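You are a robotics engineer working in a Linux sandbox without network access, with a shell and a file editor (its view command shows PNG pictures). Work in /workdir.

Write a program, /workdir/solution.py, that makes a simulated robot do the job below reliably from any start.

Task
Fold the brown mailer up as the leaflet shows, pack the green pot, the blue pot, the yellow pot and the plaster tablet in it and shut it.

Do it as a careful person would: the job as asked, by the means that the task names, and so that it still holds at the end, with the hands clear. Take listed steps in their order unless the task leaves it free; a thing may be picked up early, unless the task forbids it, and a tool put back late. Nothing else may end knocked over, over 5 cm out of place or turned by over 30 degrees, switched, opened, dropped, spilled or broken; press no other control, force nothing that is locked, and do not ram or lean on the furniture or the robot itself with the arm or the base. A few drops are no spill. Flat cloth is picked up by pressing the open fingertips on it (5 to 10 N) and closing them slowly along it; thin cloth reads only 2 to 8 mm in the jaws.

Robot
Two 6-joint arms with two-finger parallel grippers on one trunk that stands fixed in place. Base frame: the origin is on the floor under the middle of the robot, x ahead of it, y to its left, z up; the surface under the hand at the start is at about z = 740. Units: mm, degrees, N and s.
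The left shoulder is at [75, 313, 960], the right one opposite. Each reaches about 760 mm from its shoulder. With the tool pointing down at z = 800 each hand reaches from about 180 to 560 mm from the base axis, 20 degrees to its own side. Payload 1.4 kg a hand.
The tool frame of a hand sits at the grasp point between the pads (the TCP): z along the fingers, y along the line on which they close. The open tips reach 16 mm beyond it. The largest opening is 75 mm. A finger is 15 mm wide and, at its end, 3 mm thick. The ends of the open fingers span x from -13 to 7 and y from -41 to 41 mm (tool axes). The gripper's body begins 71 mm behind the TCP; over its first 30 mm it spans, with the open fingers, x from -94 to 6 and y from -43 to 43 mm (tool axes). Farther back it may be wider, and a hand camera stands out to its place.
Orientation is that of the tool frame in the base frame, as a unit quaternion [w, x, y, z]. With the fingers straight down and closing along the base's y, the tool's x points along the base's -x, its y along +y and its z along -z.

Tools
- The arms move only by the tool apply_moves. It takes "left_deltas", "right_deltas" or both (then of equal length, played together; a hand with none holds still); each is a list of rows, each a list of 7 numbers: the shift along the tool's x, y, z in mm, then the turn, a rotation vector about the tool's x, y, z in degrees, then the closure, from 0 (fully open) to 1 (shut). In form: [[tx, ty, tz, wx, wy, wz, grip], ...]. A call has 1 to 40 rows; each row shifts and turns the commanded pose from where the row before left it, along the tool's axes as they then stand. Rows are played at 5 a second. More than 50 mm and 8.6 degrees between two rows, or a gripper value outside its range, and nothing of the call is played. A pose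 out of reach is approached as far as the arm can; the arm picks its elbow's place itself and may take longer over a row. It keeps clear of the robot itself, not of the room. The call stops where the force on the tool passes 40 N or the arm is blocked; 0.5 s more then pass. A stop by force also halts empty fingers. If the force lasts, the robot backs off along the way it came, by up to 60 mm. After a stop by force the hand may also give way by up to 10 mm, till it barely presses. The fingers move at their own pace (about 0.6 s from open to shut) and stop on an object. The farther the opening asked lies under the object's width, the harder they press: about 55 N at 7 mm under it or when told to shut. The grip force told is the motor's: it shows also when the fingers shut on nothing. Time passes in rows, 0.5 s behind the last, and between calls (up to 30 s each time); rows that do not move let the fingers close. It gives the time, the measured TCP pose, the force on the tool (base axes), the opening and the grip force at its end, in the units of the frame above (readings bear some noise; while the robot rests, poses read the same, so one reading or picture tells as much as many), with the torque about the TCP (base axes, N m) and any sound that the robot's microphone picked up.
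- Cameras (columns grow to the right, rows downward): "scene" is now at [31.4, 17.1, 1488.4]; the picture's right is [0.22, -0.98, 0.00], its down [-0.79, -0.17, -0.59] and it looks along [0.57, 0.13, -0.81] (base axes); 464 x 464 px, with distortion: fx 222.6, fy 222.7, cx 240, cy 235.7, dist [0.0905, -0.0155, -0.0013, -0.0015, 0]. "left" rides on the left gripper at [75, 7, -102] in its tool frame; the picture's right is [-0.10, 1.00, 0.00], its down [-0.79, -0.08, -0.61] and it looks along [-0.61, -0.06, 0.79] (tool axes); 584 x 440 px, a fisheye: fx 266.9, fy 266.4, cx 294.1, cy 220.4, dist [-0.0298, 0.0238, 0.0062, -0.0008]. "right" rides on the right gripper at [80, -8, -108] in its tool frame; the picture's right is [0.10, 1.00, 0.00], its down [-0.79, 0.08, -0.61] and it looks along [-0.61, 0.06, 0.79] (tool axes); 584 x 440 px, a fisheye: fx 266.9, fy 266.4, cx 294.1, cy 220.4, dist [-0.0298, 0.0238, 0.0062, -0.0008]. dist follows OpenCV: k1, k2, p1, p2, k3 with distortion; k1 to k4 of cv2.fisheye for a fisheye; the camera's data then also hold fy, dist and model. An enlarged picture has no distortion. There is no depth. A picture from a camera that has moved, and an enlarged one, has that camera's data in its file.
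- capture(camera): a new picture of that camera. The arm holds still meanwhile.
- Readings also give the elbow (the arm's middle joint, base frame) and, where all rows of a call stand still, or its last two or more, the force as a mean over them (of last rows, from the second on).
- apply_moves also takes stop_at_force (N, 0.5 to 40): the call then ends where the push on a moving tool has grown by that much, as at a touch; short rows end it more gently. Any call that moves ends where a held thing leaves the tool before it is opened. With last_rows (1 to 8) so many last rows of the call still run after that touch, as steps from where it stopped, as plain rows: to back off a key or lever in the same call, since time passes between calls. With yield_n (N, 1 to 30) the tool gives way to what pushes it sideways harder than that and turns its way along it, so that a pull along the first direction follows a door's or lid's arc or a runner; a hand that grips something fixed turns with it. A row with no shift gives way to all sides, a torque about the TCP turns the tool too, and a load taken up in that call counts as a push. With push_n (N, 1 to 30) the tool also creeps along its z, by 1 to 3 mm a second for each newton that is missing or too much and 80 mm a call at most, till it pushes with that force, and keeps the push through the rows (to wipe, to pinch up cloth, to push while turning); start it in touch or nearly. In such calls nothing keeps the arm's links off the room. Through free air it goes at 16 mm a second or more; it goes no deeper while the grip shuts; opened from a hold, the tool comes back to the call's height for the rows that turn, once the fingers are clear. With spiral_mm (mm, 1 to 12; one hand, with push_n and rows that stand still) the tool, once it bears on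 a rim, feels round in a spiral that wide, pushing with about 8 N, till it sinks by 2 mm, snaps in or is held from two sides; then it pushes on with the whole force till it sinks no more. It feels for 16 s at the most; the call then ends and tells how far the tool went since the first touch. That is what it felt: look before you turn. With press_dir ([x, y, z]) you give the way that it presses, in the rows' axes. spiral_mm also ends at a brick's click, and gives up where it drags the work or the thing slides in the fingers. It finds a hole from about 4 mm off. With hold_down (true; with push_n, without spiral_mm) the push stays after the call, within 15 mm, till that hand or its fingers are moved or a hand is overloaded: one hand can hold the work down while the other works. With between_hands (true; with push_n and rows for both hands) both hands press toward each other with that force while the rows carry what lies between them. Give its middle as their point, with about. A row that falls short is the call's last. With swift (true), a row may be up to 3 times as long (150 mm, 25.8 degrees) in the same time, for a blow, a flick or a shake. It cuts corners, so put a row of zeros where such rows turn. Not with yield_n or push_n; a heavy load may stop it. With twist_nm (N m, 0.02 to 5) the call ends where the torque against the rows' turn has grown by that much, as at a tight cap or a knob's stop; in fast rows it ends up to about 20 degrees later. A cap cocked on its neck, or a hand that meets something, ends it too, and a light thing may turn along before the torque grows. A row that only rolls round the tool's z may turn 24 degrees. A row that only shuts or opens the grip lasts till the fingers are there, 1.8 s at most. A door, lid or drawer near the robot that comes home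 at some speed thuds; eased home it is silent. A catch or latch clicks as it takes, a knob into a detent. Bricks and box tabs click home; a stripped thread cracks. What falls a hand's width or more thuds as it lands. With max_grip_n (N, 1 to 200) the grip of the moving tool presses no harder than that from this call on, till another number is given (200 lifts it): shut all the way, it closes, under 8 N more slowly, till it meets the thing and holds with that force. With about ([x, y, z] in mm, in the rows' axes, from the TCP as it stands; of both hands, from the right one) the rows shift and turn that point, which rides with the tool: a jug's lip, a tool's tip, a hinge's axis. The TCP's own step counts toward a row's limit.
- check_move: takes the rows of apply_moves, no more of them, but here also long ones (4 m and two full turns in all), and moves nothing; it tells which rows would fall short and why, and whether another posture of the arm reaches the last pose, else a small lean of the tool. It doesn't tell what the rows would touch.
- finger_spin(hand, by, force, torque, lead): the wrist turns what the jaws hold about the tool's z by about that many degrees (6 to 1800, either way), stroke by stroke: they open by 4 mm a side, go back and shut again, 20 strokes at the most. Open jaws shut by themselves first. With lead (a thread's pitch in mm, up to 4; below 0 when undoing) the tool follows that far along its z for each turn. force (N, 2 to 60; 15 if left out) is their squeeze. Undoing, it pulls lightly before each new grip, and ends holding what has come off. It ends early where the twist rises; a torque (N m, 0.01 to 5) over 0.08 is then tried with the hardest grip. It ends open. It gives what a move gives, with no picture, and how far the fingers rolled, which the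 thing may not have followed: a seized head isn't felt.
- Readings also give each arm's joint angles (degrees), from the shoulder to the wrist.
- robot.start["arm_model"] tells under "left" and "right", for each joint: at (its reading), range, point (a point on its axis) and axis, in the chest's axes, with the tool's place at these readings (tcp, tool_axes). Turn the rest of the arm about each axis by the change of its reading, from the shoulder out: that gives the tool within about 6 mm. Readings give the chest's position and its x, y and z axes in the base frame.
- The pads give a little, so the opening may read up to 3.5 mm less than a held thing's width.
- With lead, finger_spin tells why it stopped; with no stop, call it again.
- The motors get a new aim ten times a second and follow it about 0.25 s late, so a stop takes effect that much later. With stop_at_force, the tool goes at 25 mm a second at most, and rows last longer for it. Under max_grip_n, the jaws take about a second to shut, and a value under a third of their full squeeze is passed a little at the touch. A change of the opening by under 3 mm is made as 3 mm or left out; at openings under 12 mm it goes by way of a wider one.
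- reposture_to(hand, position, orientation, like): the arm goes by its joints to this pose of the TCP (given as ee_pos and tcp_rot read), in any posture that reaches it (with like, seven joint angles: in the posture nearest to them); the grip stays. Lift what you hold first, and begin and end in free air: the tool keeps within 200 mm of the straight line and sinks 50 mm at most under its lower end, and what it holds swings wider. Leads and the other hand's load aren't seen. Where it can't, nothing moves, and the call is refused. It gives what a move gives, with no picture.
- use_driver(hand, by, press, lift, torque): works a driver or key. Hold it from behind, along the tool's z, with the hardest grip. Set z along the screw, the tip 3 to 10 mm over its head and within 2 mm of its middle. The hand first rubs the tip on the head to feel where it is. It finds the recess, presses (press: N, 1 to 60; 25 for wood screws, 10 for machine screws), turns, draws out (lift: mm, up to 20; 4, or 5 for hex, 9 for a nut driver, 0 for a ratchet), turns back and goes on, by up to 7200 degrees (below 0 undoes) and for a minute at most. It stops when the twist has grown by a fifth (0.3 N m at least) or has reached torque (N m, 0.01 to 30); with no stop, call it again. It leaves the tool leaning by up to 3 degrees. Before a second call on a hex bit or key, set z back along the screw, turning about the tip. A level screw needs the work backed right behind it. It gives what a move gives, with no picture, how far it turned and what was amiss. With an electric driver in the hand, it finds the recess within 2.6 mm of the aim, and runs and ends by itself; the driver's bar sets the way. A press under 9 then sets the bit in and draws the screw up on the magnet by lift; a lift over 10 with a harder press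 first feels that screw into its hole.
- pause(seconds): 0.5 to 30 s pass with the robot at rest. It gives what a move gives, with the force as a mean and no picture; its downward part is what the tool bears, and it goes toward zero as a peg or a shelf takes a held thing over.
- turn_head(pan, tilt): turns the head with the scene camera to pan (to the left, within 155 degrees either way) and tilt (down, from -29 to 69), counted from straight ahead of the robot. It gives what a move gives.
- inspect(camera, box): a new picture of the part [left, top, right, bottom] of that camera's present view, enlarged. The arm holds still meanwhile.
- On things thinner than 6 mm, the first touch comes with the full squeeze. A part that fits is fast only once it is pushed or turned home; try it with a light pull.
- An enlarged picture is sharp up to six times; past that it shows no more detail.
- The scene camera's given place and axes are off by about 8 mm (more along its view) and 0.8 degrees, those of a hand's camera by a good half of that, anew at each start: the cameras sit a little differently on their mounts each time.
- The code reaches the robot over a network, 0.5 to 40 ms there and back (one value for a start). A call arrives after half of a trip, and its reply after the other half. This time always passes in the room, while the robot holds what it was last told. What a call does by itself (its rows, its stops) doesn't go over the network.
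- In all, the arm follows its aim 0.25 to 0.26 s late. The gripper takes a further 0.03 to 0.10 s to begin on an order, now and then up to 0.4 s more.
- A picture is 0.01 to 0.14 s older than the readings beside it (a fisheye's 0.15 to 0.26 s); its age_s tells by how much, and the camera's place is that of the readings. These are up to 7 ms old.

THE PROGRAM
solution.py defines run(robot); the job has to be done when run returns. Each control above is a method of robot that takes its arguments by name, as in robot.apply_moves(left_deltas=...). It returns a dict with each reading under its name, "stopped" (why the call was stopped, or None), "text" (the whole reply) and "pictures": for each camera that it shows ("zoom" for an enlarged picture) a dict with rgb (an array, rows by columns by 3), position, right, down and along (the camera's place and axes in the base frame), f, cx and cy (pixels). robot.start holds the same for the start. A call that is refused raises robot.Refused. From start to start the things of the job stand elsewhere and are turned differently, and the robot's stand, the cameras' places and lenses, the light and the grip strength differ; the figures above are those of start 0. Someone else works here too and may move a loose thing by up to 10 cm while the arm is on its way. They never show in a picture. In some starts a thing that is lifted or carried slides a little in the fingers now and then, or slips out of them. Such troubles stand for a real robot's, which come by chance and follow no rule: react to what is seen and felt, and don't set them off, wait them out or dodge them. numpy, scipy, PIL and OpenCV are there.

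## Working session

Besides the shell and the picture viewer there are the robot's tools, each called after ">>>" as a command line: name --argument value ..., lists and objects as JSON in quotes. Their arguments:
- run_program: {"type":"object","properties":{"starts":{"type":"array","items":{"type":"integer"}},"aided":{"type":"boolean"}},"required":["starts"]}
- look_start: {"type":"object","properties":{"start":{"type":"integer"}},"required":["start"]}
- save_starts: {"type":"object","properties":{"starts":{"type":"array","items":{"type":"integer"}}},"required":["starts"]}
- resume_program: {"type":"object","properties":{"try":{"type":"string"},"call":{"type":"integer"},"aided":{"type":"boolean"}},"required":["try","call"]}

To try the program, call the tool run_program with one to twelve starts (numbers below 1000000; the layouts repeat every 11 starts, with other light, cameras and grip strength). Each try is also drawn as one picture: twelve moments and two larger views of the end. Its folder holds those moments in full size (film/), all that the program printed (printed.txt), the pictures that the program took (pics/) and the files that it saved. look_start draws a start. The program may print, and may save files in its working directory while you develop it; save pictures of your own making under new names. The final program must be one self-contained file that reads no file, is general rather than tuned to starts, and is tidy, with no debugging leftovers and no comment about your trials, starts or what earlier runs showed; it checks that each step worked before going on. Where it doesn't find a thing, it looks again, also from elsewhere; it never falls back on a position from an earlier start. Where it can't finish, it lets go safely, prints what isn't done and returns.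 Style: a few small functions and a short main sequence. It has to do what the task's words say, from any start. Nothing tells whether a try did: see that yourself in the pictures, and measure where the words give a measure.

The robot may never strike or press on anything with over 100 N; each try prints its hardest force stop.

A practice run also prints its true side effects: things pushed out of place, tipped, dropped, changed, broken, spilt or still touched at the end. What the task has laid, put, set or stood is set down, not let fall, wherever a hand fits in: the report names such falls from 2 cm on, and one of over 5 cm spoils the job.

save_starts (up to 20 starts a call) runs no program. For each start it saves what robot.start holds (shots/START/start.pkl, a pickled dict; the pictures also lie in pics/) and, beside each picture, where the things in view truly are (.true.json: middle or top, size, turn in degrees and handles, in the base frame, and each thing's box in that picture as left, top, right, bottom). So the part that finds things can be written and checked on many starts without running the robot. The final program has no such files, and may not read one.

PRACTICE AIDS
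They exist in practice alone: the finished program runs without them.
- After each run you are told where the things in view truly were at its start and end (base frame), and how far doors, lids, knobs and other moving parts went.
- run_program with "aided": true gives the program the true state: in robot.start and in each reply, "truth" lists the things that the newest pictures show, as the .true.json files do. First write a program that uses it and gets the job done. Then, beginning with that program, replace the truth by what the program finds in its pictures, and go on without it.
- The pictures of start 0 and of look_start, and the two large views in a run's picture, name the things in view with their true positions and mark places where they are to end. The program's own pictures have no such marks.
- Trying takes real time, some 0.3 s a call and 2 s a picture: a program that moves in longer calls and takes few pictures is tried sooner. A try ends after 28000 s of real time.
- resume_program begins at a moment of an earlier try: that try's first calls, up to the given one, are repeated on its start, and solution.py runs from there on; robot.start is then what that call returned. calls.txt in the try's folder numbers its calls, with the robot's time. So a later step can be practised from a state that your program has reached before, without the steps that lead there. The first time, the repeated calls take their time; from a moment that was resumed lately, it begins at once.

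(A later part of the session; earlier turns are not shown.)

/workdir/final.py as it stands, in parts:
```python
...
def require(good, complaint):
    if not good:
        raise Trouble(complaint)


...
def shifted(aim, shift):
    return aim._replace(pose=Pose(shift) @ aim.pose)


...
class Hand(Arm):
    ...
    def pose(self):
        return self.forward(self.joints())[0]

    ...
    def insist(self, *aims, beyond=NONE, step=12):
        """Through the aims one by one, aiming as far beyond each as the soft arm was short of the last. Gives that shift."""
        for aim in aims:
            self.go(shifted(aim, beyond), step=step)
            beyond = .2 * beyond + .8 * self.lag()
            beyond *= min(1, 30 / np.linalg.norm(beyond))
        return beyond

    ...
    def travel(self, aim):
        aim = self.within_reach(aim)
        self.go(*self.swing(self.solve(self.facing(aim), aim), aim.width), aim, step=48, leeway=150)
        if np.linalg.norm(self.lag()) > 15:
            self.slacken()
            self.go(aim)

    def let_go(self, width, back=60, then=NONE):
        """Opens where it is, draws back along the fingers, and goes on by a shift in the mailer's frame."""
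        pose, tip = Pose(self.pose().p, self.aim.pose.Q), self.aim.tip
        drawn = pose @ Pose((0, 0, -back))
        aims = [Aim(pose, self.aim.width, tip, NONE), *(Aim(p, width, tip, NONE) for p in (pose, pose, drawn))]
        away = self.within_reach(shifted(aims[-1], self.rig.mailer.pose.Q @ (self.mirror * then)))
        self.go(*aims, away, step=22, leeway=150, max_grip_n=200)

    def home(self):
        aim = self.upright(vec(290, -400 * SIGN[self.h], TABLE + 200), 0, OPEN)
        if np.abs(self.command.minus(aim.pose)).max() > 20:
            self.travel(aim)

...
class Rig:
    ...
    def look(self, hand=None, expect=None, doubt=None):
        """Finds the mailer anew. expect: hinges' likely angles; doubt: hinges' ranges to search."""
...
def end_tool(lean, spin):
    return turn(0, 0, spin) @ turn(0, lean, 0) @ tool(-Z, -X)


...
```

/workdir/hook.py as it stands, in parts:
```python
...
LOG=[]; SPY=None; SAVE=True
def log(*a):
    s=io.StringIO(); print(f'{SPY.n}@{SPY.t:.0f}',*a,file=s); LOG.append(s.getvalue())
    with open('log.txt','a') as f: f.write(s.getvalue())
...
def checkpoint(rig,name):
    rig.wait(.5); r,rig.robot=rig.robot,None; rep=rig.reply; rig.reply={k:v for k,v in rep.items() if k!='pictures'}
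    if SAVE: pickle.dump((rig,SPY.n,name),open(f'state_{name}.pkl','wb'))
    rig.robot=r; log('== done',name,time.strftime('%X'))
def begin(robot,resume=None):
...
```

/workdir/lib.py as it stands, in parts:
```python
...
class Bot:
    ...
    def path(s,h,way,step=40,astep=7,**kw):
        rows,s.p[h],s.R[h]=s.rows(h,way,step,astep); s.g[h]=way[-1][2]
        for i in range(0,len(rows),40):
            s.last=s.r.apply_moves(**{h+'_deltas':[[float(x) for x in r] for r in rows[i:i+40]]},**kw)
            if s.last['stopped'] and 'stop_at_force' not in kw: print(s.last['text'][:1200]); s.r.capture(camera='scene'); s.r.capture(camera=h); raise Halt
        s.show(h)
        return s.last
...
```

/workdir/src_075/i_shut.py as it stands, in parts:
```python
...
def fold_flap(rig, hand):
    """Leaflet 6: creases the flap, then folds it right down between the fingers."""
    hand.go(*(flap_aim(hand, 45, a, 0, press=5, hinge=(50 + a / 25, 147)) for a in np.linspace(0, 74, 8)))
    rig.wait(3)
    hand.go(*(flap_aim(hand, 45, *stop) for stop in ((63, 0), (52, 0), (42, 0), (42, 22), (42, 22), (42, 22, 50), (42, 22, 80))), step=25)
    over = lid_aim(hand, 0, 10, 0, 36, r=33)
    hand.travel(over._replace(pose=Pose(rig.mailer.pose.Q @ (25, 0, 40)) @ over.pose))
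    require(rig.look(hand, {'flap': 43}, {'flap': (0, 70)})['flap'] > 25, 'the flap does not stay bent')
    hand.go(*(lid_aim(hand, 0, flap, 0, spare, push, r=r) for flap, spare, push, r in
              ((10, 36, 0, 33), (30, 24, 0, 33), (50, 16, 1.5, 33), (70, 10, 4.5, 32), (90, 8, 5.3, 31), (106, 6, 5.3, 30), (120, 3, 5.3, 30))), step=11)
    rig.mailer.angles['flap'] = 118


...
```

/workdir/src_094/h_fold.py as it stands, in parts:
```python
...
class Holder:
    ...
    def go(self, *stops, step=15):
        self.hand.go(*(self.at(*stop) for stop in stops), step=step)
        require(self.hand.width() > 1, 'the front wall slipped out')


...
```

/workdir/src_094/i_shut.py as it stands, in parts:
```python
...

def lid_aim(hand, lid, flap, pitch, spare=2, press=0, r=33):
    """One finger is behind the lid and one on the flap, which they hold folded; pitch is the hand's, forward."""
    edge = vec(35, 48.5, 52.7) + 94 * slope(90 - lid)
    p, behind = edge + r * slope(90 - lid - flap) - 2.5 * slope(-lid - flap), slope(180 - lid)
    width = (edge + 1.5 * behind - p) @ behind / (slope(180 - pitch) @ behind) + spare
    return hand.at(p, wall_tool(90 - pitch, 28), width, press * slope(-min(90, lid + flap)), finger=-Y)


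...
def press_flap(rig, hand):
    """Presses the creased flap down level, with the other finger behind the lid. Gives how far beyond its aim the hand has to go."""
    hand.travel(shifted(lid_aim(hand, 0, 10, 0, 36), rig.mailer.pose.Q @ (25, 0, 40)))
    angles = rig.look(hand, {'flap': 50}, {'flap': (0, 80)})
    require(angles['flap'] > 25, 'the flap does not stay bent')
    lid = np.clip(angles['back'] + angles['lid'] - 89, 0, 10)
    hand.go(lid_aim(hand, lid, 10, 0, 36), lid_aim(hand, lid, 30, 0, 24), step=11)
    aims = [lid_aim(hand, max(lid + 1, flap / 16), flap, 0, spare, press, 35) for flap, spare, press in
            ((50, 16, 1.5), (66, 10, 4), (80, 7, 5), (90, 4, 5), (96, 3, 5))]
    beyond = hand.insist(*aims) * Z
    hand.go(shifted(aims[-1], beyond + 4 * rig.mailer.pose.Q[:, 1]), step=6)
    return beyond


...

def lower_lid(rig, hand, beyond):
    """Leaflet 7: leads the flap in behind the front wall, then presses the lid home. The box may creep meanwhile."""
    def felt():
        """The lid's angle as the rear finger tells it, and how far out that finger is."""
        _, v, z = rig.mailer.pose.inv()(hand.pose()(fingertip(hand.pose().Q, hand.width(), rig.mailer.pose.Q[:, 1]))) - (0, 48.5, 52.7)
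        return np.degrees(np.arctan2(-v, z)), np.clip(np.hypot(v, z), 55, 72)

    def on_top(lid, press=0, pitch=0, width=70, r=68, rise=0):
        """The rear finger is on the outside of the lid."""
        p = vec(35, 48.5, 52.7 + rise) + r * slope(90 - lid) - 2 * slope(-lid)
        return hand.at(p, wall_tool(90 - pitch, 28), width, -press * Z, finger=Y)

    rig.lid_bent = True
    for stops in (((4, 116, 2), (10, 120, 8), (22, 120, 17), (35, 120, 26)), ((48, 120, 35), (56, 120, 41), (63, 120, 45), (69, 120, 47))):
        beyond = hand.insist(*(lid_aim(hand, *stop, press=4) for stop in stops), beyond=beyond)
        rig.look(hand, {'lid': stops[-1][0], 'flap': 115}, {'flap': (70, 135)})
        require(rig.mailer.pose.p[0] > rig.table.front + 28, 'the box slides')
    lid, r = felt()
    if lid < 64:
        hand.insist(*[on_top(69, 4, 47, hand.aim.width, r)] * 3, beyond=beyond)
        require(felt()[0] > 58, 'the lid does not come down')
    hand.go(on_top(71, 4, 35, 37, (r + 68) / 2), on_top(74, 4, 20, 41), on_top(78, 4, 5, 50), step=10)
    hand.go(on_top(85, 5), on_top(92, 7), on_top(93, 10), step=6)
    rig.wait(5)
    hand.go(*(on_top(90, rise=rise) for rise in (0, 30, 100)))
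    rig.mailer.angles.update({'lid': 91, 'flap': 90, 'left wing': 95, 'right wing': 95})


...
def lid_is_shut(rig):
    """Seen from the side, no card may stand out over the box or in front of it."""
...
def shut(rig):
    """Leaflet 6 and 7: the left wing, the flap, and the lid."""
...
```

View /workdir/m.png

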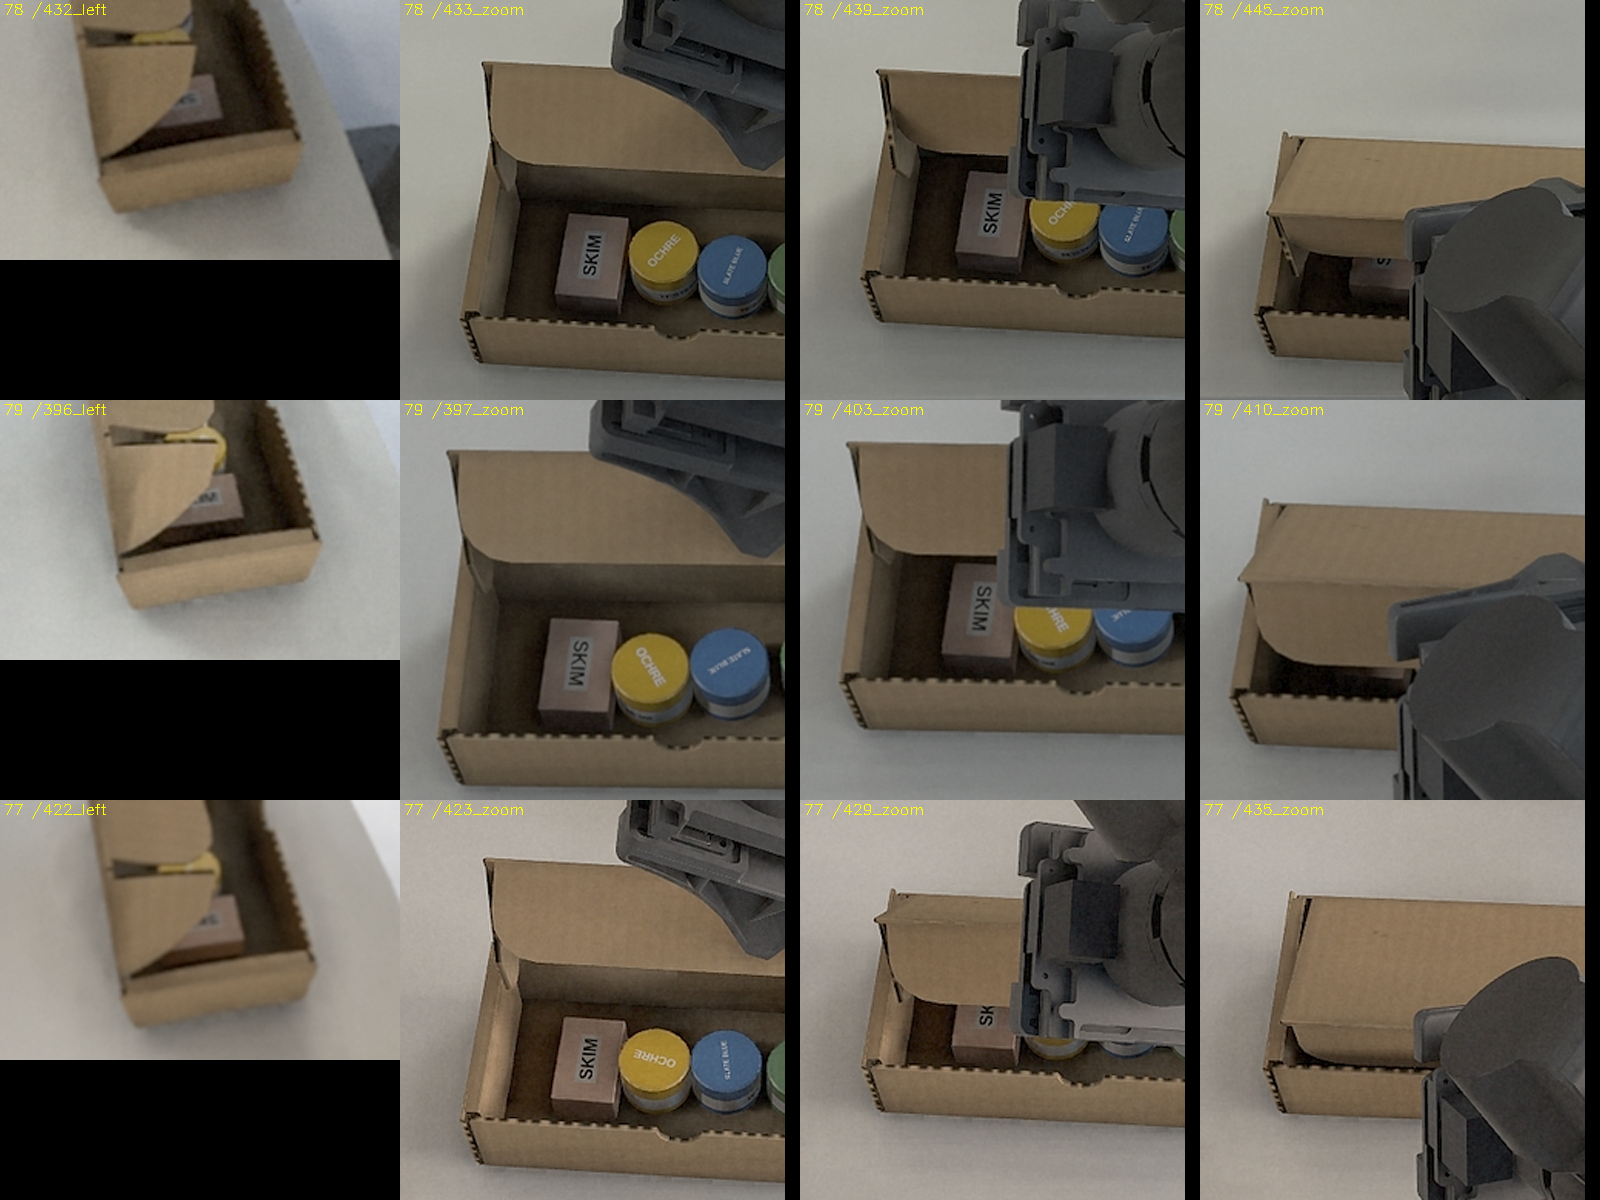

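```bash
cd /workdir && python3 - <<'EOF'
s=open('src/i_shut.py').read()
s=s.replace('''def lower_lid(rig, hand, beyond):
    """Leaflet 7: leads the flap in behind the front wall, then presses the lid home. The box may creep meanwhile."""
''','''def bear_on_wall(rig, v, width):
    """The left hand's fingertips press on the top of the left wall, which keeps the box from sliding."""
    hand = rig.hands[L]

    def at(u, z, press=0):
        return hand.at((u, v, z), end_tool(45, 0), width, -press * Z)

    hand.travel(at(150, 105))
    rig.look(hand)
    beyond = hand.insist(at(115, 78), at(97, 69), step=20) * (1, 1, 0)
    hand.go(*(shifted(at(95, *stop), beyond) for stop in ((63,), (57,), (55, 14))), step=10)


def lower_lid(rig, hand, beyond):
    """Leaflet 7: leads the flap in behind the front wall, then presses the lid home."""
''')
s=s.replace('''    rig.lid_bent = True
    for stops in (((4, 116, 2), (10, 120, 8), (22, 120, 17), (35, 120, 26)), ((48, 120, 35), (56, 120, 41), (63, 120, 45), (69, 120, 47))):
        beyond = hand.insist(*(lid_aim(hand, *stop, press=4) for stop in stops), beyond=beyond)
        rig.look(hand, {'lid': stops[-1][0], 'flap': 115}, {'flap': (70, 135)})
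        require(rig.mailer.pose.p[0] > rig.table.front + 28, 'the box slides')
''','''    bear_on_wall(rig, -28, 26)
    rig.look(hand)
    rig.lid_bent = True
    for stops in (((4, 116, 2), (10, 120, 8), (22, 120, 17), (35, 120, 26)), ((48, 120, 35), (56, 120, 41), (63, 120, 45), (69, 120, 47))):
        beyond = hand.insist(*(lid_aim(hand, *stop, press=4) for stop in stops), beyond=beyond)
        rig.look(hand, {'lid': stops[-1][0] - 4, 'flap': 120}, {'lid': (stops[0][0], 80), 'flap': (100, 135)})
        require(rig.mailer.pose.p[0] > rig.table.front + 28, 'the box slides')
    rig.hands[L].let_go(26, 100)
''')
open('src/i_shut.py','w').write(s)
EOF
sh dryall.sh "400 25 0 0 0" "400 -45 0 0 0" "495 25 0 0 0" "455 -45 0 10 5" "400 -45 0 -15 -5" "400 25 0 -15 -5"
cat > main_lid.py <<'EOF'
import sys; sys.path.insert(0,'/workdir')
import hook,traceback
from hook import *
import i_shut as I
OFF=vec(0,0,0); HOLD=True; PRESS=None
def run(robot):
    rig,done=begin(robot,True)
    lower=I.lower_lid
    def lower1(rig,hand,beyond):
        rig.beyond=beyond; checkpoint(rig,'flap'); return lower2(rig,hand,beyond)
    def lower2(rig,hand,beyond):
        aim0=I.lid_aim
        def aim1(hand,lid,*a,**k):
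            if PRESS is not None: k['press']=PRESS
            return shifted(aim0(hand,lid,*a,**k),rig.mailer.pose.Q@OFF*min(1,lid/22))
        I.lid_aim=aim1
        if not HOLD: I.bear_on_wall=lambda *a:None
        lower(rig,hand,beyond)
    I.lower_lid=lower1
    try:
        if done=='flap': lower2(rig,rig.hands[R],rig.beyond); lid_is_shut(rig)
        else: shut(rig)
    except Trouble as e: log('TROUBLE',e)
    i=max(i for i,l in enumerate(LOG) if 'resumed' in l or 'done flap' in l)
    for l in LOG[i:]: print(re.sub(r' [LR](fe|be|out|top|in)[0-9]+(\?|/[0-9]+)?| F[0-9]+(\?|/[0-9]+)?(?= )|^\d+@\d+ +\.? ?','',l).rstrip()[:120])
EOF
cp main_lid.py solution.py; grep "done wing" runs/095_start7[89]/log.txt runs/093_start7[36]/log.txt
```

```text
cmd 400.0 25.0 [0.0, 0.0, 0.0] calls 207 time 472
phys 400.0 25.0 [0.0, 0.0, 0.0] calls 207 time 442
cmd 400.0 -45.0 [0.0, 0.0, 0.0] calls 209 time 469
phys 400.0 -45.0 [0.0, 0.0, 0.0] calls 209 time 440
cmd 495.0 25.0 [0.0, 0.0, 0.0] calls 207 time 471
phys 495.0 25.0 [0.0, 0.0, 0.0] calls 207 time 439
   phys bear_on_ears 230 {'left joints': ([19.0, 40.0, 117.0, 7.0, 53.0, 115.0], 0)}
   phys bear_on_ears 232 {'left joints': ([19.0, 40.0, 117.0, 7.0, 53.0, 115.0], 0)}
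   phys <lambda> 289 {'left joints': ([19.0, 40.0, 117.0, 7.0, 53.0, 115.0], 0)}
   phys <lambda> 289 {'left joints': ([19.0, 40.0, 117.0, 7.0, 53.0, 115.0], 0)}
   phys <lambda> 289 {'left joints': ([19.0, 40.0, 117.0, 7.0, 53.0, 115.0], 0)}
   phys roll_right 291 {'left joints': ([19.0, 28.0, 114.0, 22.0, 53.0, 115.0], 0)}
   phys get_under_left 299 {'left joints': ([19.0, 23.0, 111.0, 31.0, 53.0, 115.0], 0)}
phys 455.0 -45.0 [0.0, 10.0, 5.0] calls 230 time 478
cmd 400.0 -45.0 [0.0, -15.0, -5.0] calls 230 time 512
phys 400.0 -45.0 [0.0, -15.0, -5.0] calls 230 time 480
cmd 400.0 25.0 [0.0, -15.0, -5.0] calls 228 time 511
phys 400.0 25.0 [0.0, -15.0, -5.0] calls 228 time 479
runs/095_start78/log.txt:358@623 == done wing 21:17:16
runs/095_start79/log.txt:311@542 == done wing 21:16:06
runs/093_start73/log.txt:425@666 == done wing 20:18:07
runs/093_start76/log.txt:426@681 == done wing 20:19:24
```

>>> resume_program --try "095_start79" --call 311 --aided true

```text
start 79: the program ran to its end; ended at 668 s after 78 calls; force stops 0; side effects: none; picture: runs/097_start79/film.png
truly, at the start (base frame, mm): brown mailer middle [436.0, 67.0, 741.0], turned -69.0 degrees; green pot middle [342.0, 322.0, 754.0], turned -88.0 degrees; brown mailer inside top [439.0, 68.0, 743.0], turned -69.0 degrees; blue pot middle [583.0, 287.0, 754.0], turned -149.0 degrees; yellow pot middle [532.0, -233.0, 754.0], turned 127.0 degrees; plaster tablet middle [340.0, -190.0, 750.0], turned 94.0 degrees; brown mailer left inner wall middle [369.0, 240.0, 741.0], turned to 0.0 degrees (shut 90.0, open 0.0); brown mailer left wall top middle [379.0, 214.0, 741.0], turned to 0.0 degrees (shut 90.0, open 0.0); brown mailer left outer wall middle [389.0, 187.0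, 741.0], turned to -0.0 degrees (shut 90.0, open 0.0); brown mailer left front ear middle [324.0, 154.0, 741.0], turned to -0.0 degrees (shut 90.0, open 0.0); brown mailer right front ear middle [411.0, -72.0, 741.0], turned to -0.0 degrees (shut 90.0, open 0.0); brown mailer left back ear middle [460.0, 206.0, 741.0], turned to 0.0 degrees (shut 90.0, open 0.0); brown mailer front wall middle [366.0, 40.0, 741.0], turned to 0.0 degrees (shut 90.0, open 0.0); brown mailer right outer wall middle [482.0, -54.0, 741.0], turned to -0.0 degrees (shut 90.0, open 0.0); brown mailer right wall top middle [492.0, -80.0, 741.0], turned to 0.0 degrees (shut 90.0, open 0.0); brown mailer right inner wall middle [502.0, -107.0, 741.0], turned to 0.0 degrees (shut 90.0, open 0.0)
truly, at the end (base frame, mm): brown mailer middle [415.0, 52.0, 741.0], turned -90.0 degrees; green pot middle [419.0, -8.0, 757.0], turned 180.0 degrees; brown mailer inside top [419.0, 52.0, 743.0], turned -90.0 degrees; blue pot middle [412.0, 29.0, 757.0], turned 128.0 degrees; yellow pot middle [413.0, 67.0, 757.0], turned -160.0 degrees; plaster tablet middle [417.0, 103.0, 753.0], turned 179.0 degrees; tall blue weir middle [500.0, -400.0, 784.0], turned -90.0 degrees; middle yellow weir middle [500.0, -440.0, 779.0], turned -90.0 degrees; low green weir middle [500.0, -360.0, 774.0], turned -90.0 degrees; trap lid middle [388.0, -595.0, 753.0], turned -90.0 degrees; brown mailer left wall top middle [415.0, 153.0, 792.0], turned to 94.6 degrees (shut 90.0, open 0.0); brown mailer left outer wall middle [415.0, 156.0, 767.0], turned to 89.5 degrees (shut 90.0, open 0.0); brown mailer left inner wall middle [415.0, 149.0, 767.0], turned to 84.6 degrees (shut 90.0, open 0.0); brown mailer left lid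 wing middle [415.0, 141.0, 772.0], turned to 101.0 degrees (shut 90.0, open 0.0); trap tank middle [570.0, -609.0, 792.0], turned -90.0 degrees; brown mailer right wall top middle [414.0, -48.0, 793.0], turned to 84.5 degrees (shut 90.0, open 0.0)
truly, parts that move: brown mailer left inner wall turns from 90 (shut) to 0 (open) degrees: 0 at the start, 0 to 102.1 on the way, 84.6 at the end; brown mailer left wall top turns from 90 (shut) to 0 (open) degrees: 0 at the start, 0 to 98.3 on the way, 94.6 at the end; brown mailer left outer wall turns from 90 (shut) to 0 (open) degrees: -0 at the start, -1.8 to 90.8 on the way, 89.5 at the end; brown mailer left front ear turns from 90 (shut) to 0 (open) degrees: -0 at the start, -0 to 172 on the way, 89.4 at the end; brown mailer right front ear turns from 90 (shut) to 0 (open) degrees: -0 at the start, -0.7 to 172 on the way, 89.4 at the end; brown mailer left back ear turns from 90 (shut) to 0 (open) degrees: 0 at the start, -6.2 to 172 on the way, 89.4 at the end; brown mailer front wall turns from 90 (shut) to 0 (open) degrees: 0 at the start, 0 to 90.4 on the way, 89 at the end; brown mailer right outer wall turns from 90 (shut) to 0 (open) degrees: -0 at the start, -0 to 91.1 on the way, 89.5 at the end
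== done flap 21:59:52
bear_on_wall 180 l [150 -28 105] off [ 0 -1 -1] w26.1 F 4
look bear_on_wall l q0.88 [415  38 -93] err [ 0.9 -2.4 -0.6] B94? lid1/5 flap103/110 Lwing102 Rwing92/97
bear_on_wall 182 l [115 -28  78] off [ 1 -3 -1] w26.1 F 2
bear_on_wall 182 l [ 96 -26  70] off [ 0 -3 -2] w26.1 F 3
bear_on_wall 183 l [ 95 -25  55] off [-2 -3  3] w26.1 F 13
look lower_lid r q0.83 [418  40 -93] err [ 4.4  0.3 -0.4] B94? lid1/5 flap102/110 Lwing103 Rwing92/97
lower_lid 202 r [ 35  12 142] off [ 4 -8 -8] w34.1 F 8 flap118
lower_lid 202 r [ 32  12 134] off [  6 -11  -3] w34.2 F 9 lid8
lower_lid 202 r [ 30   1 120] off [  9 -15  -1] w34.2 F 8 lid22
lower_lid 202 r [ 27  -7 102] off [ 12 -21  -7] w34.6 F 9 lid42
look lower_lid r q0.70 [419  40 -93] err [ 5.   0.  -0.8] B91? lid39/42 flap117 Lwing104 Rwing91/97
lower_lid 202 r [ 24 -11  89] off [ 13 -17 -10] w33.9 F 8 lid55 flap115 Lwing107
lower_lid 202 r [ 22 -17  81] off [ 15 -13 -18] w34.3 F 10 lid65 flap117 Lwing116
lower_lid 202 r [ 20 -22  78] off [ 15 -11 -20] w34.2 F 8 lid68 Lwing122
lower_lid 202 r [ 20 -25  73] off [ 14  -8 -17] w34.2 F 6 Lwing127
look lower_lid r q0.94 [423  45 -89] err [-0.2  2.9  0.3] B94? lid64/70 flap125/118 Lwing104/127 Rwing86/97
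lower_lid 205 l [160 -23 123] off [-2  0 -1] w26.1 F 2 lid70
lower_lid 210 r [ 35 -18  69] off [1 9 1] w50.0 F 10 lid74 flap101
lower_lid 211 r [ 35 -20  51] off [3 6 0] w70.0 F 12 lid91 flap88
lower_lid 213 r [ 35 -19 155] off [ 3  1 -4] w70.0 F 4 Lwing101
lid_is_shut 243 l [ 357 -127  197] off [1 0 2] w74.9 F 2
lid_is_shut 244 r [190 -40 130] off [ 1  0 -2] w75.0 F 6
look lid_is_shut r q0.77 [418  42 -92] err [ 2.6  0.6 -0.5] B94 lid95/91 flap90 Lwing95? Rwing95
lid_is_shut 247 r [ 448 -109  196] off [ 1 -1  0] w75.0 F 2
SHUT? True
```

```bash
cd /workdir && python3 - <<'EOF'
s=open('src/i_shut.py').read()
s=s.replace('''        beyond = hand.insist(*(lid_aim(hand, *stop, press=4) for stop in stops), beyond=beyond)
''','''        for stop in stops:
            beyond = hand.insist(lid_aim(hand, *stop, press=4), beyond=beyond) * (1, 0, 1)
''').replace("beyond = hand.insist(at(115, 78), at(97, 69), step=20) * (1, 1, 0)\n    hand.go(*(shifted(at(95, *stop)","beyond = hand.insist(at(115, 78), at(98, 69), step=20) * (1, 1, 0)\n    hand.go(*(shifted(at(97, *stop)")
open('src/i_shut.py','w').write(s)
EOF
```

```text
(no output)
```

>>> resume_program --try "093_start73" --call 425 --aided true

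```text
start 73: the program ran to its end; ended at 791 s after 82 calls; force stops 0; side effects: none; picture: runs/098_start73/film.png
truly, at the start (base frame, mm): brown mailer middle [482.0, 59.0, 741.0], turned 135.0 degrees; green pot middle [510.0, 243.0, 754.0], turned 5.0 degrees; brown mailer inside top [479.0, 57.0, 743.0], turned 135.0 degrees; blue pot middle [625.0, 227.0, 754.0], turned -115.0 degrees; yellow pot middle [387.0, -287.0, 754.0], turned 50.0 degrees; plaster tablet middle [548.0, -275.0, 750.0], turned -179.0 degrees; tall blue weir middle [550.0, -500.0, 784.0], turned -90.0 degrees; low green weir middle [550.0, -460.0, 774.0], turned -90.0 degrees; middle yellow weir middle [550.0, -540.0, 779.0], turned -90.0 degrees; brown mailer right inner wall middle [349.0, 190.0, 741.0], turned to 0.0 degrees (shut 90.0, open 0.0); trap lid middle [438.0, -695.0, 753.0], turned -90.0 degrees; brown mailer right front ear middle [447.0, 196.0, 741.0], turned to -0.0 degrees (shut 90.0, open 0.0); brown mailer right wall top middle [369.0, 170.0, 741.0], turned to 0.0 degrees (shut 90.0, open 0.0); plate middle [730.0, 590.0, 831.0], turned 90.0 degrees; brown mailer right outer wall middle [390.0, 150.0, 741.0], turned to -0.0 degrees (shut 90.0, open 0.0)
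truly, at the end (base frame, mm): brown mailer middle [415.0, -41.0, 741.0], turned -93.0 degrees; green pot middle [415.0, -99.0, 757.0], turned -80.0 degrees; brown mailer inside top [419.0, -41.0, 743.0], turned -93.0 degrees; blue pot middle [413.0, -63.0, 757.0], turned 167.0 degrees; yellow pot middle [417.0, -28.0, 757.0], turned 128.0 degrees; plaster tablet middle [421.0, 7.0, 753.0], turned 176.0 degrees; low green weir middle [550.0, -460.0, 774.0], turned -90.0 degrees; tall blue weir middle [550.0, -500.0, 784.0], turned -90.0 degrees; brown mailer right wall top middle [410.0, -141.0, 793.0], turned to 80.8 degrees (shut 90.0, open 0.0); brown mailer right front ear middle [381.0, -140.0, 766.0], turned to 89.4 degrees (shut 90.0, open 0.0); brown mailer right outer wall middle [409.0, -145.0, 767.0], turned to 89.5 degrees (shut 90.0, open 0.0); middle yellow weir middle [550.0, -540.0, 779.0], turned -90.0 degrees; brown mailer right inner wall middle [410.0, -138.0, 769.0], turned to 98.3 degrees (shut 90.0, open 0.0); brown mailer right lid wing middle [411.0, -132.0, 772.0], turned to 93.5 degrees (shut 90.0, open 0.0); trap lid middle [438.0, -695.0, 753.0], turned -90.0 degrees; brown mailer left wall top middle [420.0, 59.0, 793.0], turned to 80.3 degrees (shut 90.0, open 0.0)
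truly, parts that move: brown mailer right inner wall turns from 90 (shut) to 0 (open) degrees: 0 at the start, 0 to 109.5 on the way, 98.3 at the end; brown mailer right front ear turns from 90 (shut) to 0 (open) degrees: -0 at the start, -0.6 to 172 on the way, 89.4 at the end; brown mailer right wall top turns from 90 (shut) to 0 (open) degrees: 0 at the start, 0 to 92.6 on the way, 80.8 at the end; brown mailer right outer wall turns from 90 (shut) to 0 (open) degrees: -0 at the start, -0 to 91.1 on the way, 89.5 at the end; brown mailer right back ear turns from 90 (shut) to 0 (open) degrees: 0 at the start, 0 to 172 on the way, 89.4 at the end; brown mailer right lid wing turns from 90 (shut) to 0 (open) degrees: 0 at the start, 0 to 164.4 on the way, 93.5 at the end; brown mailer tuck flap turns from 90 (shut) to 0 (open) degrees: -0 at the start, -1.1 to 132.9 on the way, 88.2 at the end; brown mailer left lid wing turns from 90 (shut) to 0 (open) degrees: 0 at the start, 0 to 166.1 on the way, 99.1 at the end
== done flap 22:16:51
bear_on_wall 180 l [150 -28 105] off [ 1 -1 -2] w25.5 F 1
look bear_on_wall l q0.92 [412 -39 -91] err [ 1.9 -1.7  0. ] B93? lid4 flap100/109 Lwing99 Rwing92
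bear_on_wall 182 l [115 -28  78] off [ 0 -2 -1] w25.5 F 2
bear_on_wall 182 l [ 98 -27  70] off [ 0  0 -1] w25.5 F 2
bear_on_wall 183 l [ 97 -28  55] off [1 0 5] w25.5 F 16
look lower_lid r q0.88 [413 -37 -91] err [ 2.5 -0.3  0.2] B92? lid4 flap101/108 Lwing94/99 Rwing91
lower_lid 203 r [ 35  12 141] off [  4 -10  -7] w34.3 F 5 flap115
lower_lid 203 r [ 35  13 133] off [  3 -11  -8] w31.5 F 4 lid8 flap130
lower_lid 203 r [ 35   1 124] off [ 3 -7 -6] w32.0 F 5 lid13
lower_lid 203 r [ 35 -14 107] off [2 1 1] w32.8 F 6 lid22 flap133
look lower_lid r q0.82 [410 -36 -91] err [0.1 1.2 0.2] B93? lid20 flap130 Lwing94/99 Rwing89/94
lower_lid 203 r [ 35 -30  84] off [2 4 7] w33.0 F 6 lid37 flap131
lower_lid 203 r [ 35 -38  67] off [ 2 -1 -3] w33.0 F 7 lid63 flap125
lower_lid 203 r [ 35 -36  64] off [ 2 -5 -6] w34.3 F 6 lid67 flap123
lower_lid 203 r [ 35 -33  58] off [ 4 -7 -5] w34.1 F 10 lid72
look lower_lid r q0.92 [410 -37 -91] err [ 0.   0.5 -0.3] B92? lid73/70 flap128/122 Lwing94/100 Rwing88/94
lower_lid 206 l [166 -25 128] off [ 0  0 -1] w25.5 F 3 lid70
lower_lid 211 r [ 35 -18  69] off [0 6 0] w50.2 F 4 lid76 flap100
lower_lid 212 r [ 35 -20  51] off [1 7 2] w70.2 F 14 lid91 flap88
lower_lid 214 r [ 35 -19 155] off [ 3  0 -1] w70.2 F 3
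lid_is_shut 244 l [ 435 -126  201] off [-1  0  1] w74.6 F 2
lid_is_shut 245 r [190 -40 130] off [-1  0  0] w74.9 F 3
look lid_is_shut r q0.77 [407 -39 -92] err [-0.  -1.7 -0.6] B93 lid85/91 flap85/88 Lwing95? Rwing95
lid_is_shut 248 r [366 -97 203] off [-1 -1  0] w74.9 F 3
SHUT? True
```

```bash
cd /workdir && sed -i 's/^OFF=.*/OFF=vec(0,8,-3); HOLD=True; PRESS=None/' main_lid.py && cp main_lid.py solution.py
```

```text
(no output)
```

>>> resume_program --try "093_start73" --call 425 --aided true

```text
start 73: the program ran to its end; ended at 800 s after 96 calls; force stops 0; side effects: none; picture: runs/099_start73/film.png
truly, at the start (base frame, mm): brown mailer middle [482.0, 59.0, 741.0], turned 135.0 degrees; green pot middle [510.0, 243.0, 754.0], turned 5.0 degrees; brown mailer inside top [479.0, 57.0, 743.0], turned 135.0 degrees; blue pot middle [625.0, 227.0, 754.0], turned -115.0 degrees; yellow pot middle [387.0, -287.0, 754.0], turned 50.0 degrees; plaster tablet middle [548.0, -275.0, 750.0], turned -179.0 degrees; tall blue weir middle [550.0, -500.0, 784.0], turned -90.0 degrees; low green weir middle [550.0, -460.0, 774.0], turned -90.0 degrees; middle yellow weir middle [550.0, -540.0, 779.0], turned -90.0 degrees; brown mailer right inner wall middle [349.0, 190.0, 741.0], turned to 0.0 degrees (shut 90.0, open 0.0); trap lid middle [438.0, -695.0, 753.0], turned -90.0 degrees; brown mailer right front ear middle [447.0, 196.0, 741.0], turned to -0.0 degrees (shut 90.0, open 0.0); brown mailer right wall top middle [369.0, 170.0, 741.0], turned to 0.0 degrees (shut 90.0, open 0.0); plate middle [730.0, 590.0, 831.0], turned 90.0 degrees; brown mailer right outer wall middle [390.0, 150.0, 741.0], turned to -0.0 degrees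 (shut 90.0, open 0.0)
truly, at the end (base frame, mm): brown mailer middle [407.0, -42.0, 741.0], turned -93.0 degrees; green pot middle [408.0, -101.0, 757.0], turned -80.0 degrees; brown mailer inside top [411.0, -42.0, 743.0], turned -93.0 degrees; blue pot middle [405.0, -65.0, 757.0], turned 167.0 degrees; yellow pot middle [410.0, -29.0, 757.0], turned 128.0 degrees; plaster tablet middle [414.0, 6.0, 753.0], turned 176.0 degrees; low green weir middle [550.0, -460.0, 774.0], turned -90.0 degrees; tall blue weir middle [550.0, -500.0, 784.0], turned -90.0 degrees; brown mailer right wall top middle [401.0, -142.0, 793.0], turned to 80.9 degrees (shut 90.0, open 0.0); brown mailer right front ear middle [373.0, -141.0, 766.0], turned to 89.4 degrees (shut 90.0, open 0.0); brown mailer right outer wall middle [401.0, -146.0, 767.0], turned to 89.5 degrees (shut 90.0, open 0.0); middle yellow weir middle [550.0, -540.0, 779.0], turned -90.0 degrees; brown mailer right inner wall middle [401.0, -138.0, 769.0], turned to 98.2 degrees (shut 90.0, open 0.0); brown mailer right lid wing middle [402.0, -133.0, 772.0], turned to 93.5 degrees (shut 90.0, open 0.0); trap lid middle [438.0, -695.0, 753.0], turned -90.0 degrees; brown mailer left wall top middle [413.0, 58.0, 793.0], turned to 85.2 degrees (shut 90.0, open 0.0)
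truly, parts that move: brown mailer right inner wall turns from 90 (shut) to 0 (open) degrees: 0 at the start, 0 to 98.2 on the way, 98.2 at the end; brown mailer right front ear turns from 90 (shut) to 0 (open) degrees: -0 at the start, -0 to 89.5 on the way, 89.4 at the end; brown mailer right wall top turns from 90 (shut) to 0 (open) degrees: 0 at the start, 0 to 80.9 on the way, 80.9 at the end; brown mailer right outer wall turns from 90 (shut) to 0 (open) degrees: -0 at the start, -0 to 89.5 on the way, 89.5 at the end; brown mailer right lid wing turns from 90 (shut) to 0 (open) degrees: 93.6 at the start, 93.5 to 93.6 on the way, 93.5 at the end; brown mailer left lid wing turns from 90 (shut) to 0 (open) degrees: 0.1 at the start, 0.1 to 164.2 on the way, 95.2 at the end; brown mailer tuck flap turns from 90 (shut) to 0 (open) degrees: -1 at the start, -1.5 to 145.4 on the way, 88.7 at the end; brown mailer left wall top turns from 90 (shut) to 0 (open) degrees: 79.9 at the start, 79.9 to 85.2 on the way, 85.2 at the end
== done flap 22:22:04
bear_on_wall 180 l [150 -28 105] off [ 1 -1 -1] w25.5 F 5
look bear_on_wall l q0.93 [410 -40 -90] err [ 2.  -1.8 -0.5] B93 lid3 flap102/111 Lwing96 Rwing92
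bear_on_wall 182 l [115 -28  78] off [ 0 -1 -1] w25.5 F 5
bear_on_wall 182 l [ 98 -27  70] off [ 0 -1  0] w25.5 F 4
bear_on_wall 183 l [ 97 -27  55] off [-1 -1  5] w25.7 F 17
look lower_lid r q0.90 [411 -39 -90] err [ 2.8 -1.4 -0.4] B93? lid3 flap107/111 Lwing95 Rwing91
lower_lid 203 r [ 35  14 142] off [ 2 -9 -7] w34.3 F 3 flap115
lower_lid 203 r [ 35  16 133] off [  0 -10  -2] w34.1 F 5 flap124
lower_lid 203 r [ 35   8 116] off [ 0 -5  2] w32.5 F 7 lid9 flap137
lower_lid 203 r [35 -8 97] off [-2 10 13] w32.5 F 8 lid14 flap145
look lower_lid r q0.77 [408 -37 -90] err [ 0.1  0.8 -0.4] B93? lid11 flap125/145 Lwing94 Rwing89/94
lower_lid 203 r [ 35 -30  70] off [-1 11 12] w33.0 F 7 lid37 flap137
lower_lid 203 r [ 35 -37  58] off [-1 14 14] w33.3 F 7 lid46
lower_lid 203 r [ 35 -41  46] off [-1 16 17] w33.3 F 9 lid53
lower_lid 203 r [ 35 -44  34] off [-3 18 21] w35.4 F 9 lid59 flap134 Lwing98
look lower_lid r q0.67 [403 -37 -91] err [-3.9  2.1 -0.2] B93? lid56 flap127/134 Lwing94/98 Rwing84/94
lower_lid 206 l [165 -23 128] off [ 0  0 -1] w25.5 F 3
lower_lid 209 r [ 35 -21  55] off [-2 15 20] w34.6 F 9 lid68 flap137
lower_lid 209 r [ 36 -19  55] off [-2 14 21] w34.6 F 10
lower_lid 209 r [ 37 -18  54] off [-1 13 20] w34.6 F 10
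lower_lid 211 r [ 35 -18  69] off [0 8 2] w49.9 F 4 lid74 flap101
lower_lid 212 r [ 35 -20  51] off [0 9 3] w69.9 F 13 lid91 flap88
lower_lid 214 r [ 35 -19 155] off [2 0 0] w69.9 F 3 Lwing95
lid_is_shut 244 l [ 437 -121  198] off [ 0  0 -1] w74.9 F 4
lid_is_shut 245 r [190 -40 130] off [-1 -2 -2] w74.9 F 3
look lid_is_shut r q0.87 [399 -40 -93] err [-0.5 -1.2 -0.9] B93 lid92 flap90 Lwing95 Rwing95
lid_is_shut 248 r [365 -91 203] off [ 0 -1  0] w74.9 F 3
SHUT? True
```

```bash
cd /workdir && python3 - <<'EOF'
s=open('src/i_shut.py').read()
i=s.index("    for stops in (((4, 116, 2)"); j=s.index("    rig.hands[L].let_go(26, 100)")
s=s[:i]+'''    for lids in ((5, 9, 13, 17, 22, 28, 34), (41, 48, 55, 62, 69)):
        for lid in lids:
            aim = lid_aim(hand, lid, min(110 + lid, 118), np.interp(lid, (0, 22, 48, 69), (0, 14, 35, 47)), press=4)
            beyond = hand.insist(aim, beyond=beyond) * (1, 0, 1)
        rig.look(hand, {'lid': lid - 4, 'flap': 120}, {'lid': (lids[0], 80), 'flap': (100, 140)})
        require(rig.mailer.pose.p[0] > rig.table.front + 28, 'the box slides')
'''+s[j:]
s=s.replace("def lid_aim(hand, lid, flap, pitch, spare=2, press=0, r=33):","def lid_aim(hand, lid, flap, pitch, spare=1, press=0, r=37):")
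s=s.replace("lid_aim(hand, 0, 10, 0, 36)","lid_aim(hand, 0, 10, 0, 36, r=33)").replace("lid_aim(hand, lid, 10, 0, 36), lid_aim(hand, lid, 30, 0, 24)","lid_aim(hand, lid, 10, 0, 36, r=33), lid_aim(hand, lid, 30, 0, 24, r=33)")
open('src/i_shut.py','w').write(s)
EOF
grep -n "lid_aim" src/i_shut.py
```

```text
122:def lid_aim(hand, lid, flap, pitch, spare=1, press=0, r=37):
139:    hand.travel(shifted(lid_aim(hand, 0, 10, 0, 36, r=33), rig.mailer.pose.Q @ (25, 0, 40)))
143:    hand.go(lid_aim(hand, lid, 10, 0, 36, r=33), lid_aim(hand, lid, 30, 0, 24, r=33), step=11)
144:    aims = [lid_aim(hand, max(lid + 1, flap / 16), flap, 0, spare, press, 35) for flap, spare, press in
203:            aim = lid_aim(hand, lid, min(110 + lid, 118), np.interp(lid, (0, 22, 48, 69), (0, 14, 35, 47)), press=4)
```

>>> resume_program --try "093_start73" --call 425 --aided true

```text
start 73: the program ran to its end; ended at 802 s after 98 calls; force stops 0; side effects: none; picture: runs/100_start73/film.png
truly, at the start (base frame, mm): brown mailer middle [482.0, 59.0, 741.0], turned 135.0 degrees; green pot middle [510.0, 243.0, 754.0], turned 5.0 degrees; brown mailer inside top [479.0, 57.0, 743.0], turned 135.0 degrees; blue pot middle [625.0, 227.0, 754.0], turned -115.0 degrees; yellow pot middle [387.0, -287.0, 754.0], turned 50.0 degrees; plaster tablet middle [548.0, -275.0, 750.0], turned -179.0 degrees; tall blue weir middle [550.0, -500.0, 784.0], turned -90.0 degrees; low green weir middle [550.0, -460.0, 774.0], turned -90.0 degrees; middle yellow weir middle [550.0, -540.0, 779.0], turned -90.0 degrees; brown mailer right inner wall middle [349.0, 190.0, 741.0], turned to 0.0 degrees (shut 90.0, open 0.0); trap lid middle [438.0, -695.0, 753.0], turned -90.0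 degrees; brown mailer right front ear middle [447.0, 196.0, 741.0], turned to -0.0 degrees (shut 90.0, open 0.0); brown mailer right wall top middle [369.0, 170.0, 741.0], turned to 0.0 degrees (shut 90.0, open 0.0); plate middle [730.0, 590.0, 831.0], turned 90.0 degrees; brown mailer right outer wall middle [390.0, 150.0, 741.0], turned to -0.0 degrees (shut 90.0, open 0.0)
truly, at the end (base frame, mm): brown mailer middle [358.0, -43.0, 741.0], turned -95.0 degrees; green pot middle [359.0, -102.0, 757.0], turned -82.0 degrees; brown mailer inside top [362.0, -43.0, 743.0], turned -95.0 degrees; blue pot middle [359.0, -66.0, 757.0], turned 165.0 degrees; yellow pot middle [364.0, -30.0, 757.0], turned 126.0 degrees; plaster tablet middle [368.0, 5.0, 753.0], turned 174.0 degrees; brown mailer right lid wing middle [360.0, -134.0, 827.0], turned to 93.5 degrees (shut 90.0, open 0.0); brown mailer right wall top middle [348.0, -143.0, 793.0], turned to 80.9 degrees (shut 90.0, open 0.0); low green weir middle [550.0, -460.0, 774.0], turned -90.0 degrees; tall blue weir middle [550.0, -500.0, 784.0], turned -90.0 degrees; brown mailer right outer wall middle [348.0, -146.0, 767.0], turned to 89.5 degrees (shut 90.0, open 0.0); brown mailer right front ear middle [320.0, -140.0, 766.0], turned to 89.5 degrees (shut 90.0, open 0.0); brown mailer right inner wall middle [349.0, -139.0, 769.0], turned to 98.2 degrees (shut 90.0, open 0.0); middle yellow weir middle [550.0, -540.0, 779.0], turned -90.0 degrees; brown mailer tuck flap middle [342.0, -41.0, 871.0], turned to 78.9 degrees (shut 90.0, open 0.0); brown mailer left lid wing middle [377.0, 45.0, 827.0], turned to 99.0 degrees (shut 90.0, open 0.0)
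truly, parts that move: brown mailer right inner wall turns from 90 (shut) to 0 (open) degrees: 0 at the start, 0 to 98.2 on the way, 98.2 at the end; brown mailer right front ear turns from 90 (shut) to 0 (open) degrees: -0 at the start, -0 to 89.5 on the way, 89.5 at the end; brown mailer right wall top turns from 90 (shut) to 0 (open) degrees: 0 at the start, 0 to 80.9 on the way, 80.9 at the end; brown mailer right outer wall turns from 90 (shut) to 0 (open) degrees: -0 at the start, -0 to 89.5 on the way, 89.5 at the end; brown mailer right lid wing turns from 90 (shut) to 0 (open) degrees: 93.6 at the start, 93.5 to 93.6 on the way, 93.5 at the end; brown mailer left lid wing turns from 90 (shut) to 0 (open) degrees: 0.1 at the start, 0.1 to 168.5 on the way, 99 at the end; brown mailer tuck flap turns from 90 (shut) to 0 (open) degrees: -1 at the start, -1 to 133.4 on the way, 78.9 at the end; brown mailer left wall top turns from 90 (shut) to 0 (open) degrees: 79.9 at the start, 79.9 to 81.8 on the way, 81.8 at the end
== done flap 22:28:51
bear_on_wall 180 l [150 -28 105] off [0 0 0] w25.5 F 7
look bear_on_wall l q0.88 [410 -39 -92] err [ 2.1 -2.1 -0.1] B93 lid3 flap103/112 Lwing100 Rwing88/94
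bear_on_wall 182 l [115 -28  78] off [ 0 -3 -2] w25.5 F 5
bear_on_wall 182 l [ 98 -26  70] off [0 0 0] w25.5 F 5
bear_on_wall 183 l [ 97 -28  55] off [0 0 5] w25.5 F 15
look lower_lid r q0.90 [411 -39 -92] err [ 2.8 -1.5 -0. ] B93 lid3 flap107/112 Lwing100 Rwing86/94
lower_lid 204 r [ 35   9 141] off [ 4 -9 -8] w36.9 F 5 flap117
lower_lid 204 r [ 35  13 133] off [  4 -10  -5] w36.9 F 6 flap122
lower_lid 204 r [ 35  12 126] off [ 5 -9 -6] w35.4 F 4 flap132
lower_lid 204 r [ 35   9 121] off [ 5 -7 -5] w35.6 F 5
lower_lid 204 r [ 35   4 115] off [ 5 -4 -4] w35.6 F 8 lid10
lower_lid 204 r [ 35  -5 107] off [ 4 -1 -2] w35.9 F 7 lid14
lower_lid 204 r [ 35 -14  98] off [3 3 2] w35.9 F 7 lid20
look lower_lid r q0.81 [408 -36 -92] err [-0.2  0.8  0.1] B93? lid18 flap133 Lwing97 Rwing89/94
lower_lid 204 r [ 35 -23  86] off [4 7 4] w35.9 F 7 lid30
lower_lid 204 r [ 35 -31  74] off [4 9 5] w36.1 F 7 lid38
lower_lid 204 r [ 35 -36  62] off [ 4 12  8] w38.7 F 7 lid42 flap126
lower_lid 204 r [ 35 -40  50] off [ 3 14 12] w39.0 F 10 lid49
lower_lid 204 r [ 35 -42  35] off [ 2 16 17] w39.0 F 11 lid56
look lower_lid r q0.71 [402 -37 -93] err [-3.6  0.9 -0.4] B93? lid55 flap129 Lwing98 Rwing84/94
lower_lid 207 l [167 -23 125] off [ 0  1 -1] w25.5 F 3
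lower_lid 210 r [ 36 -18  58] off [ 0 17 22] w39.5 F 8
lower_lid 210 r [ 35 -18  54] off [ 0 17 24] w39.5 F 11 lid59
lower_lid 210 r [ 35 -19  51] off [ 1 17 27] w39.8 F 10
lower_lid 212 l [167 -23 125] off [0 1 1] w25.5 F 5 lid45 flap133
lower_lid 212 r [ 35 -18  69] off [-3 35 17] w49.9 F 9 lid29 flap118
lower_lid 212 r [ 35 -18  69] off [-3 35 17] w49.9 F 9
lower_lid 213 r [ 35 -20  51] off [-5 38 17] w69.9 F 16 lid42 flap107
lower_lid 215 r [ 35 -20 155] off [ 3 -2 -9] w68.9 F 3 lid27 flap79
lid_is_shut 245 l [ 434 -135  193] off [0 0 0] w74.9 F 4
lid_is_shut 246 r [190 -40 130] off [-1 -8 -8] w74.9 F 4
look lid_is_shut r q0.54* [347 -43 -95] err [-2.9 -2.2 -0.9] B86/90 lid104/27 flap90/79 Lwing95/99 Rwing95
lid_is_shut 249 r [361 -25 201] off [ 1  2 -2] w74.9 F 6
SHUT? False
TROUBLE the lid is not shut
```

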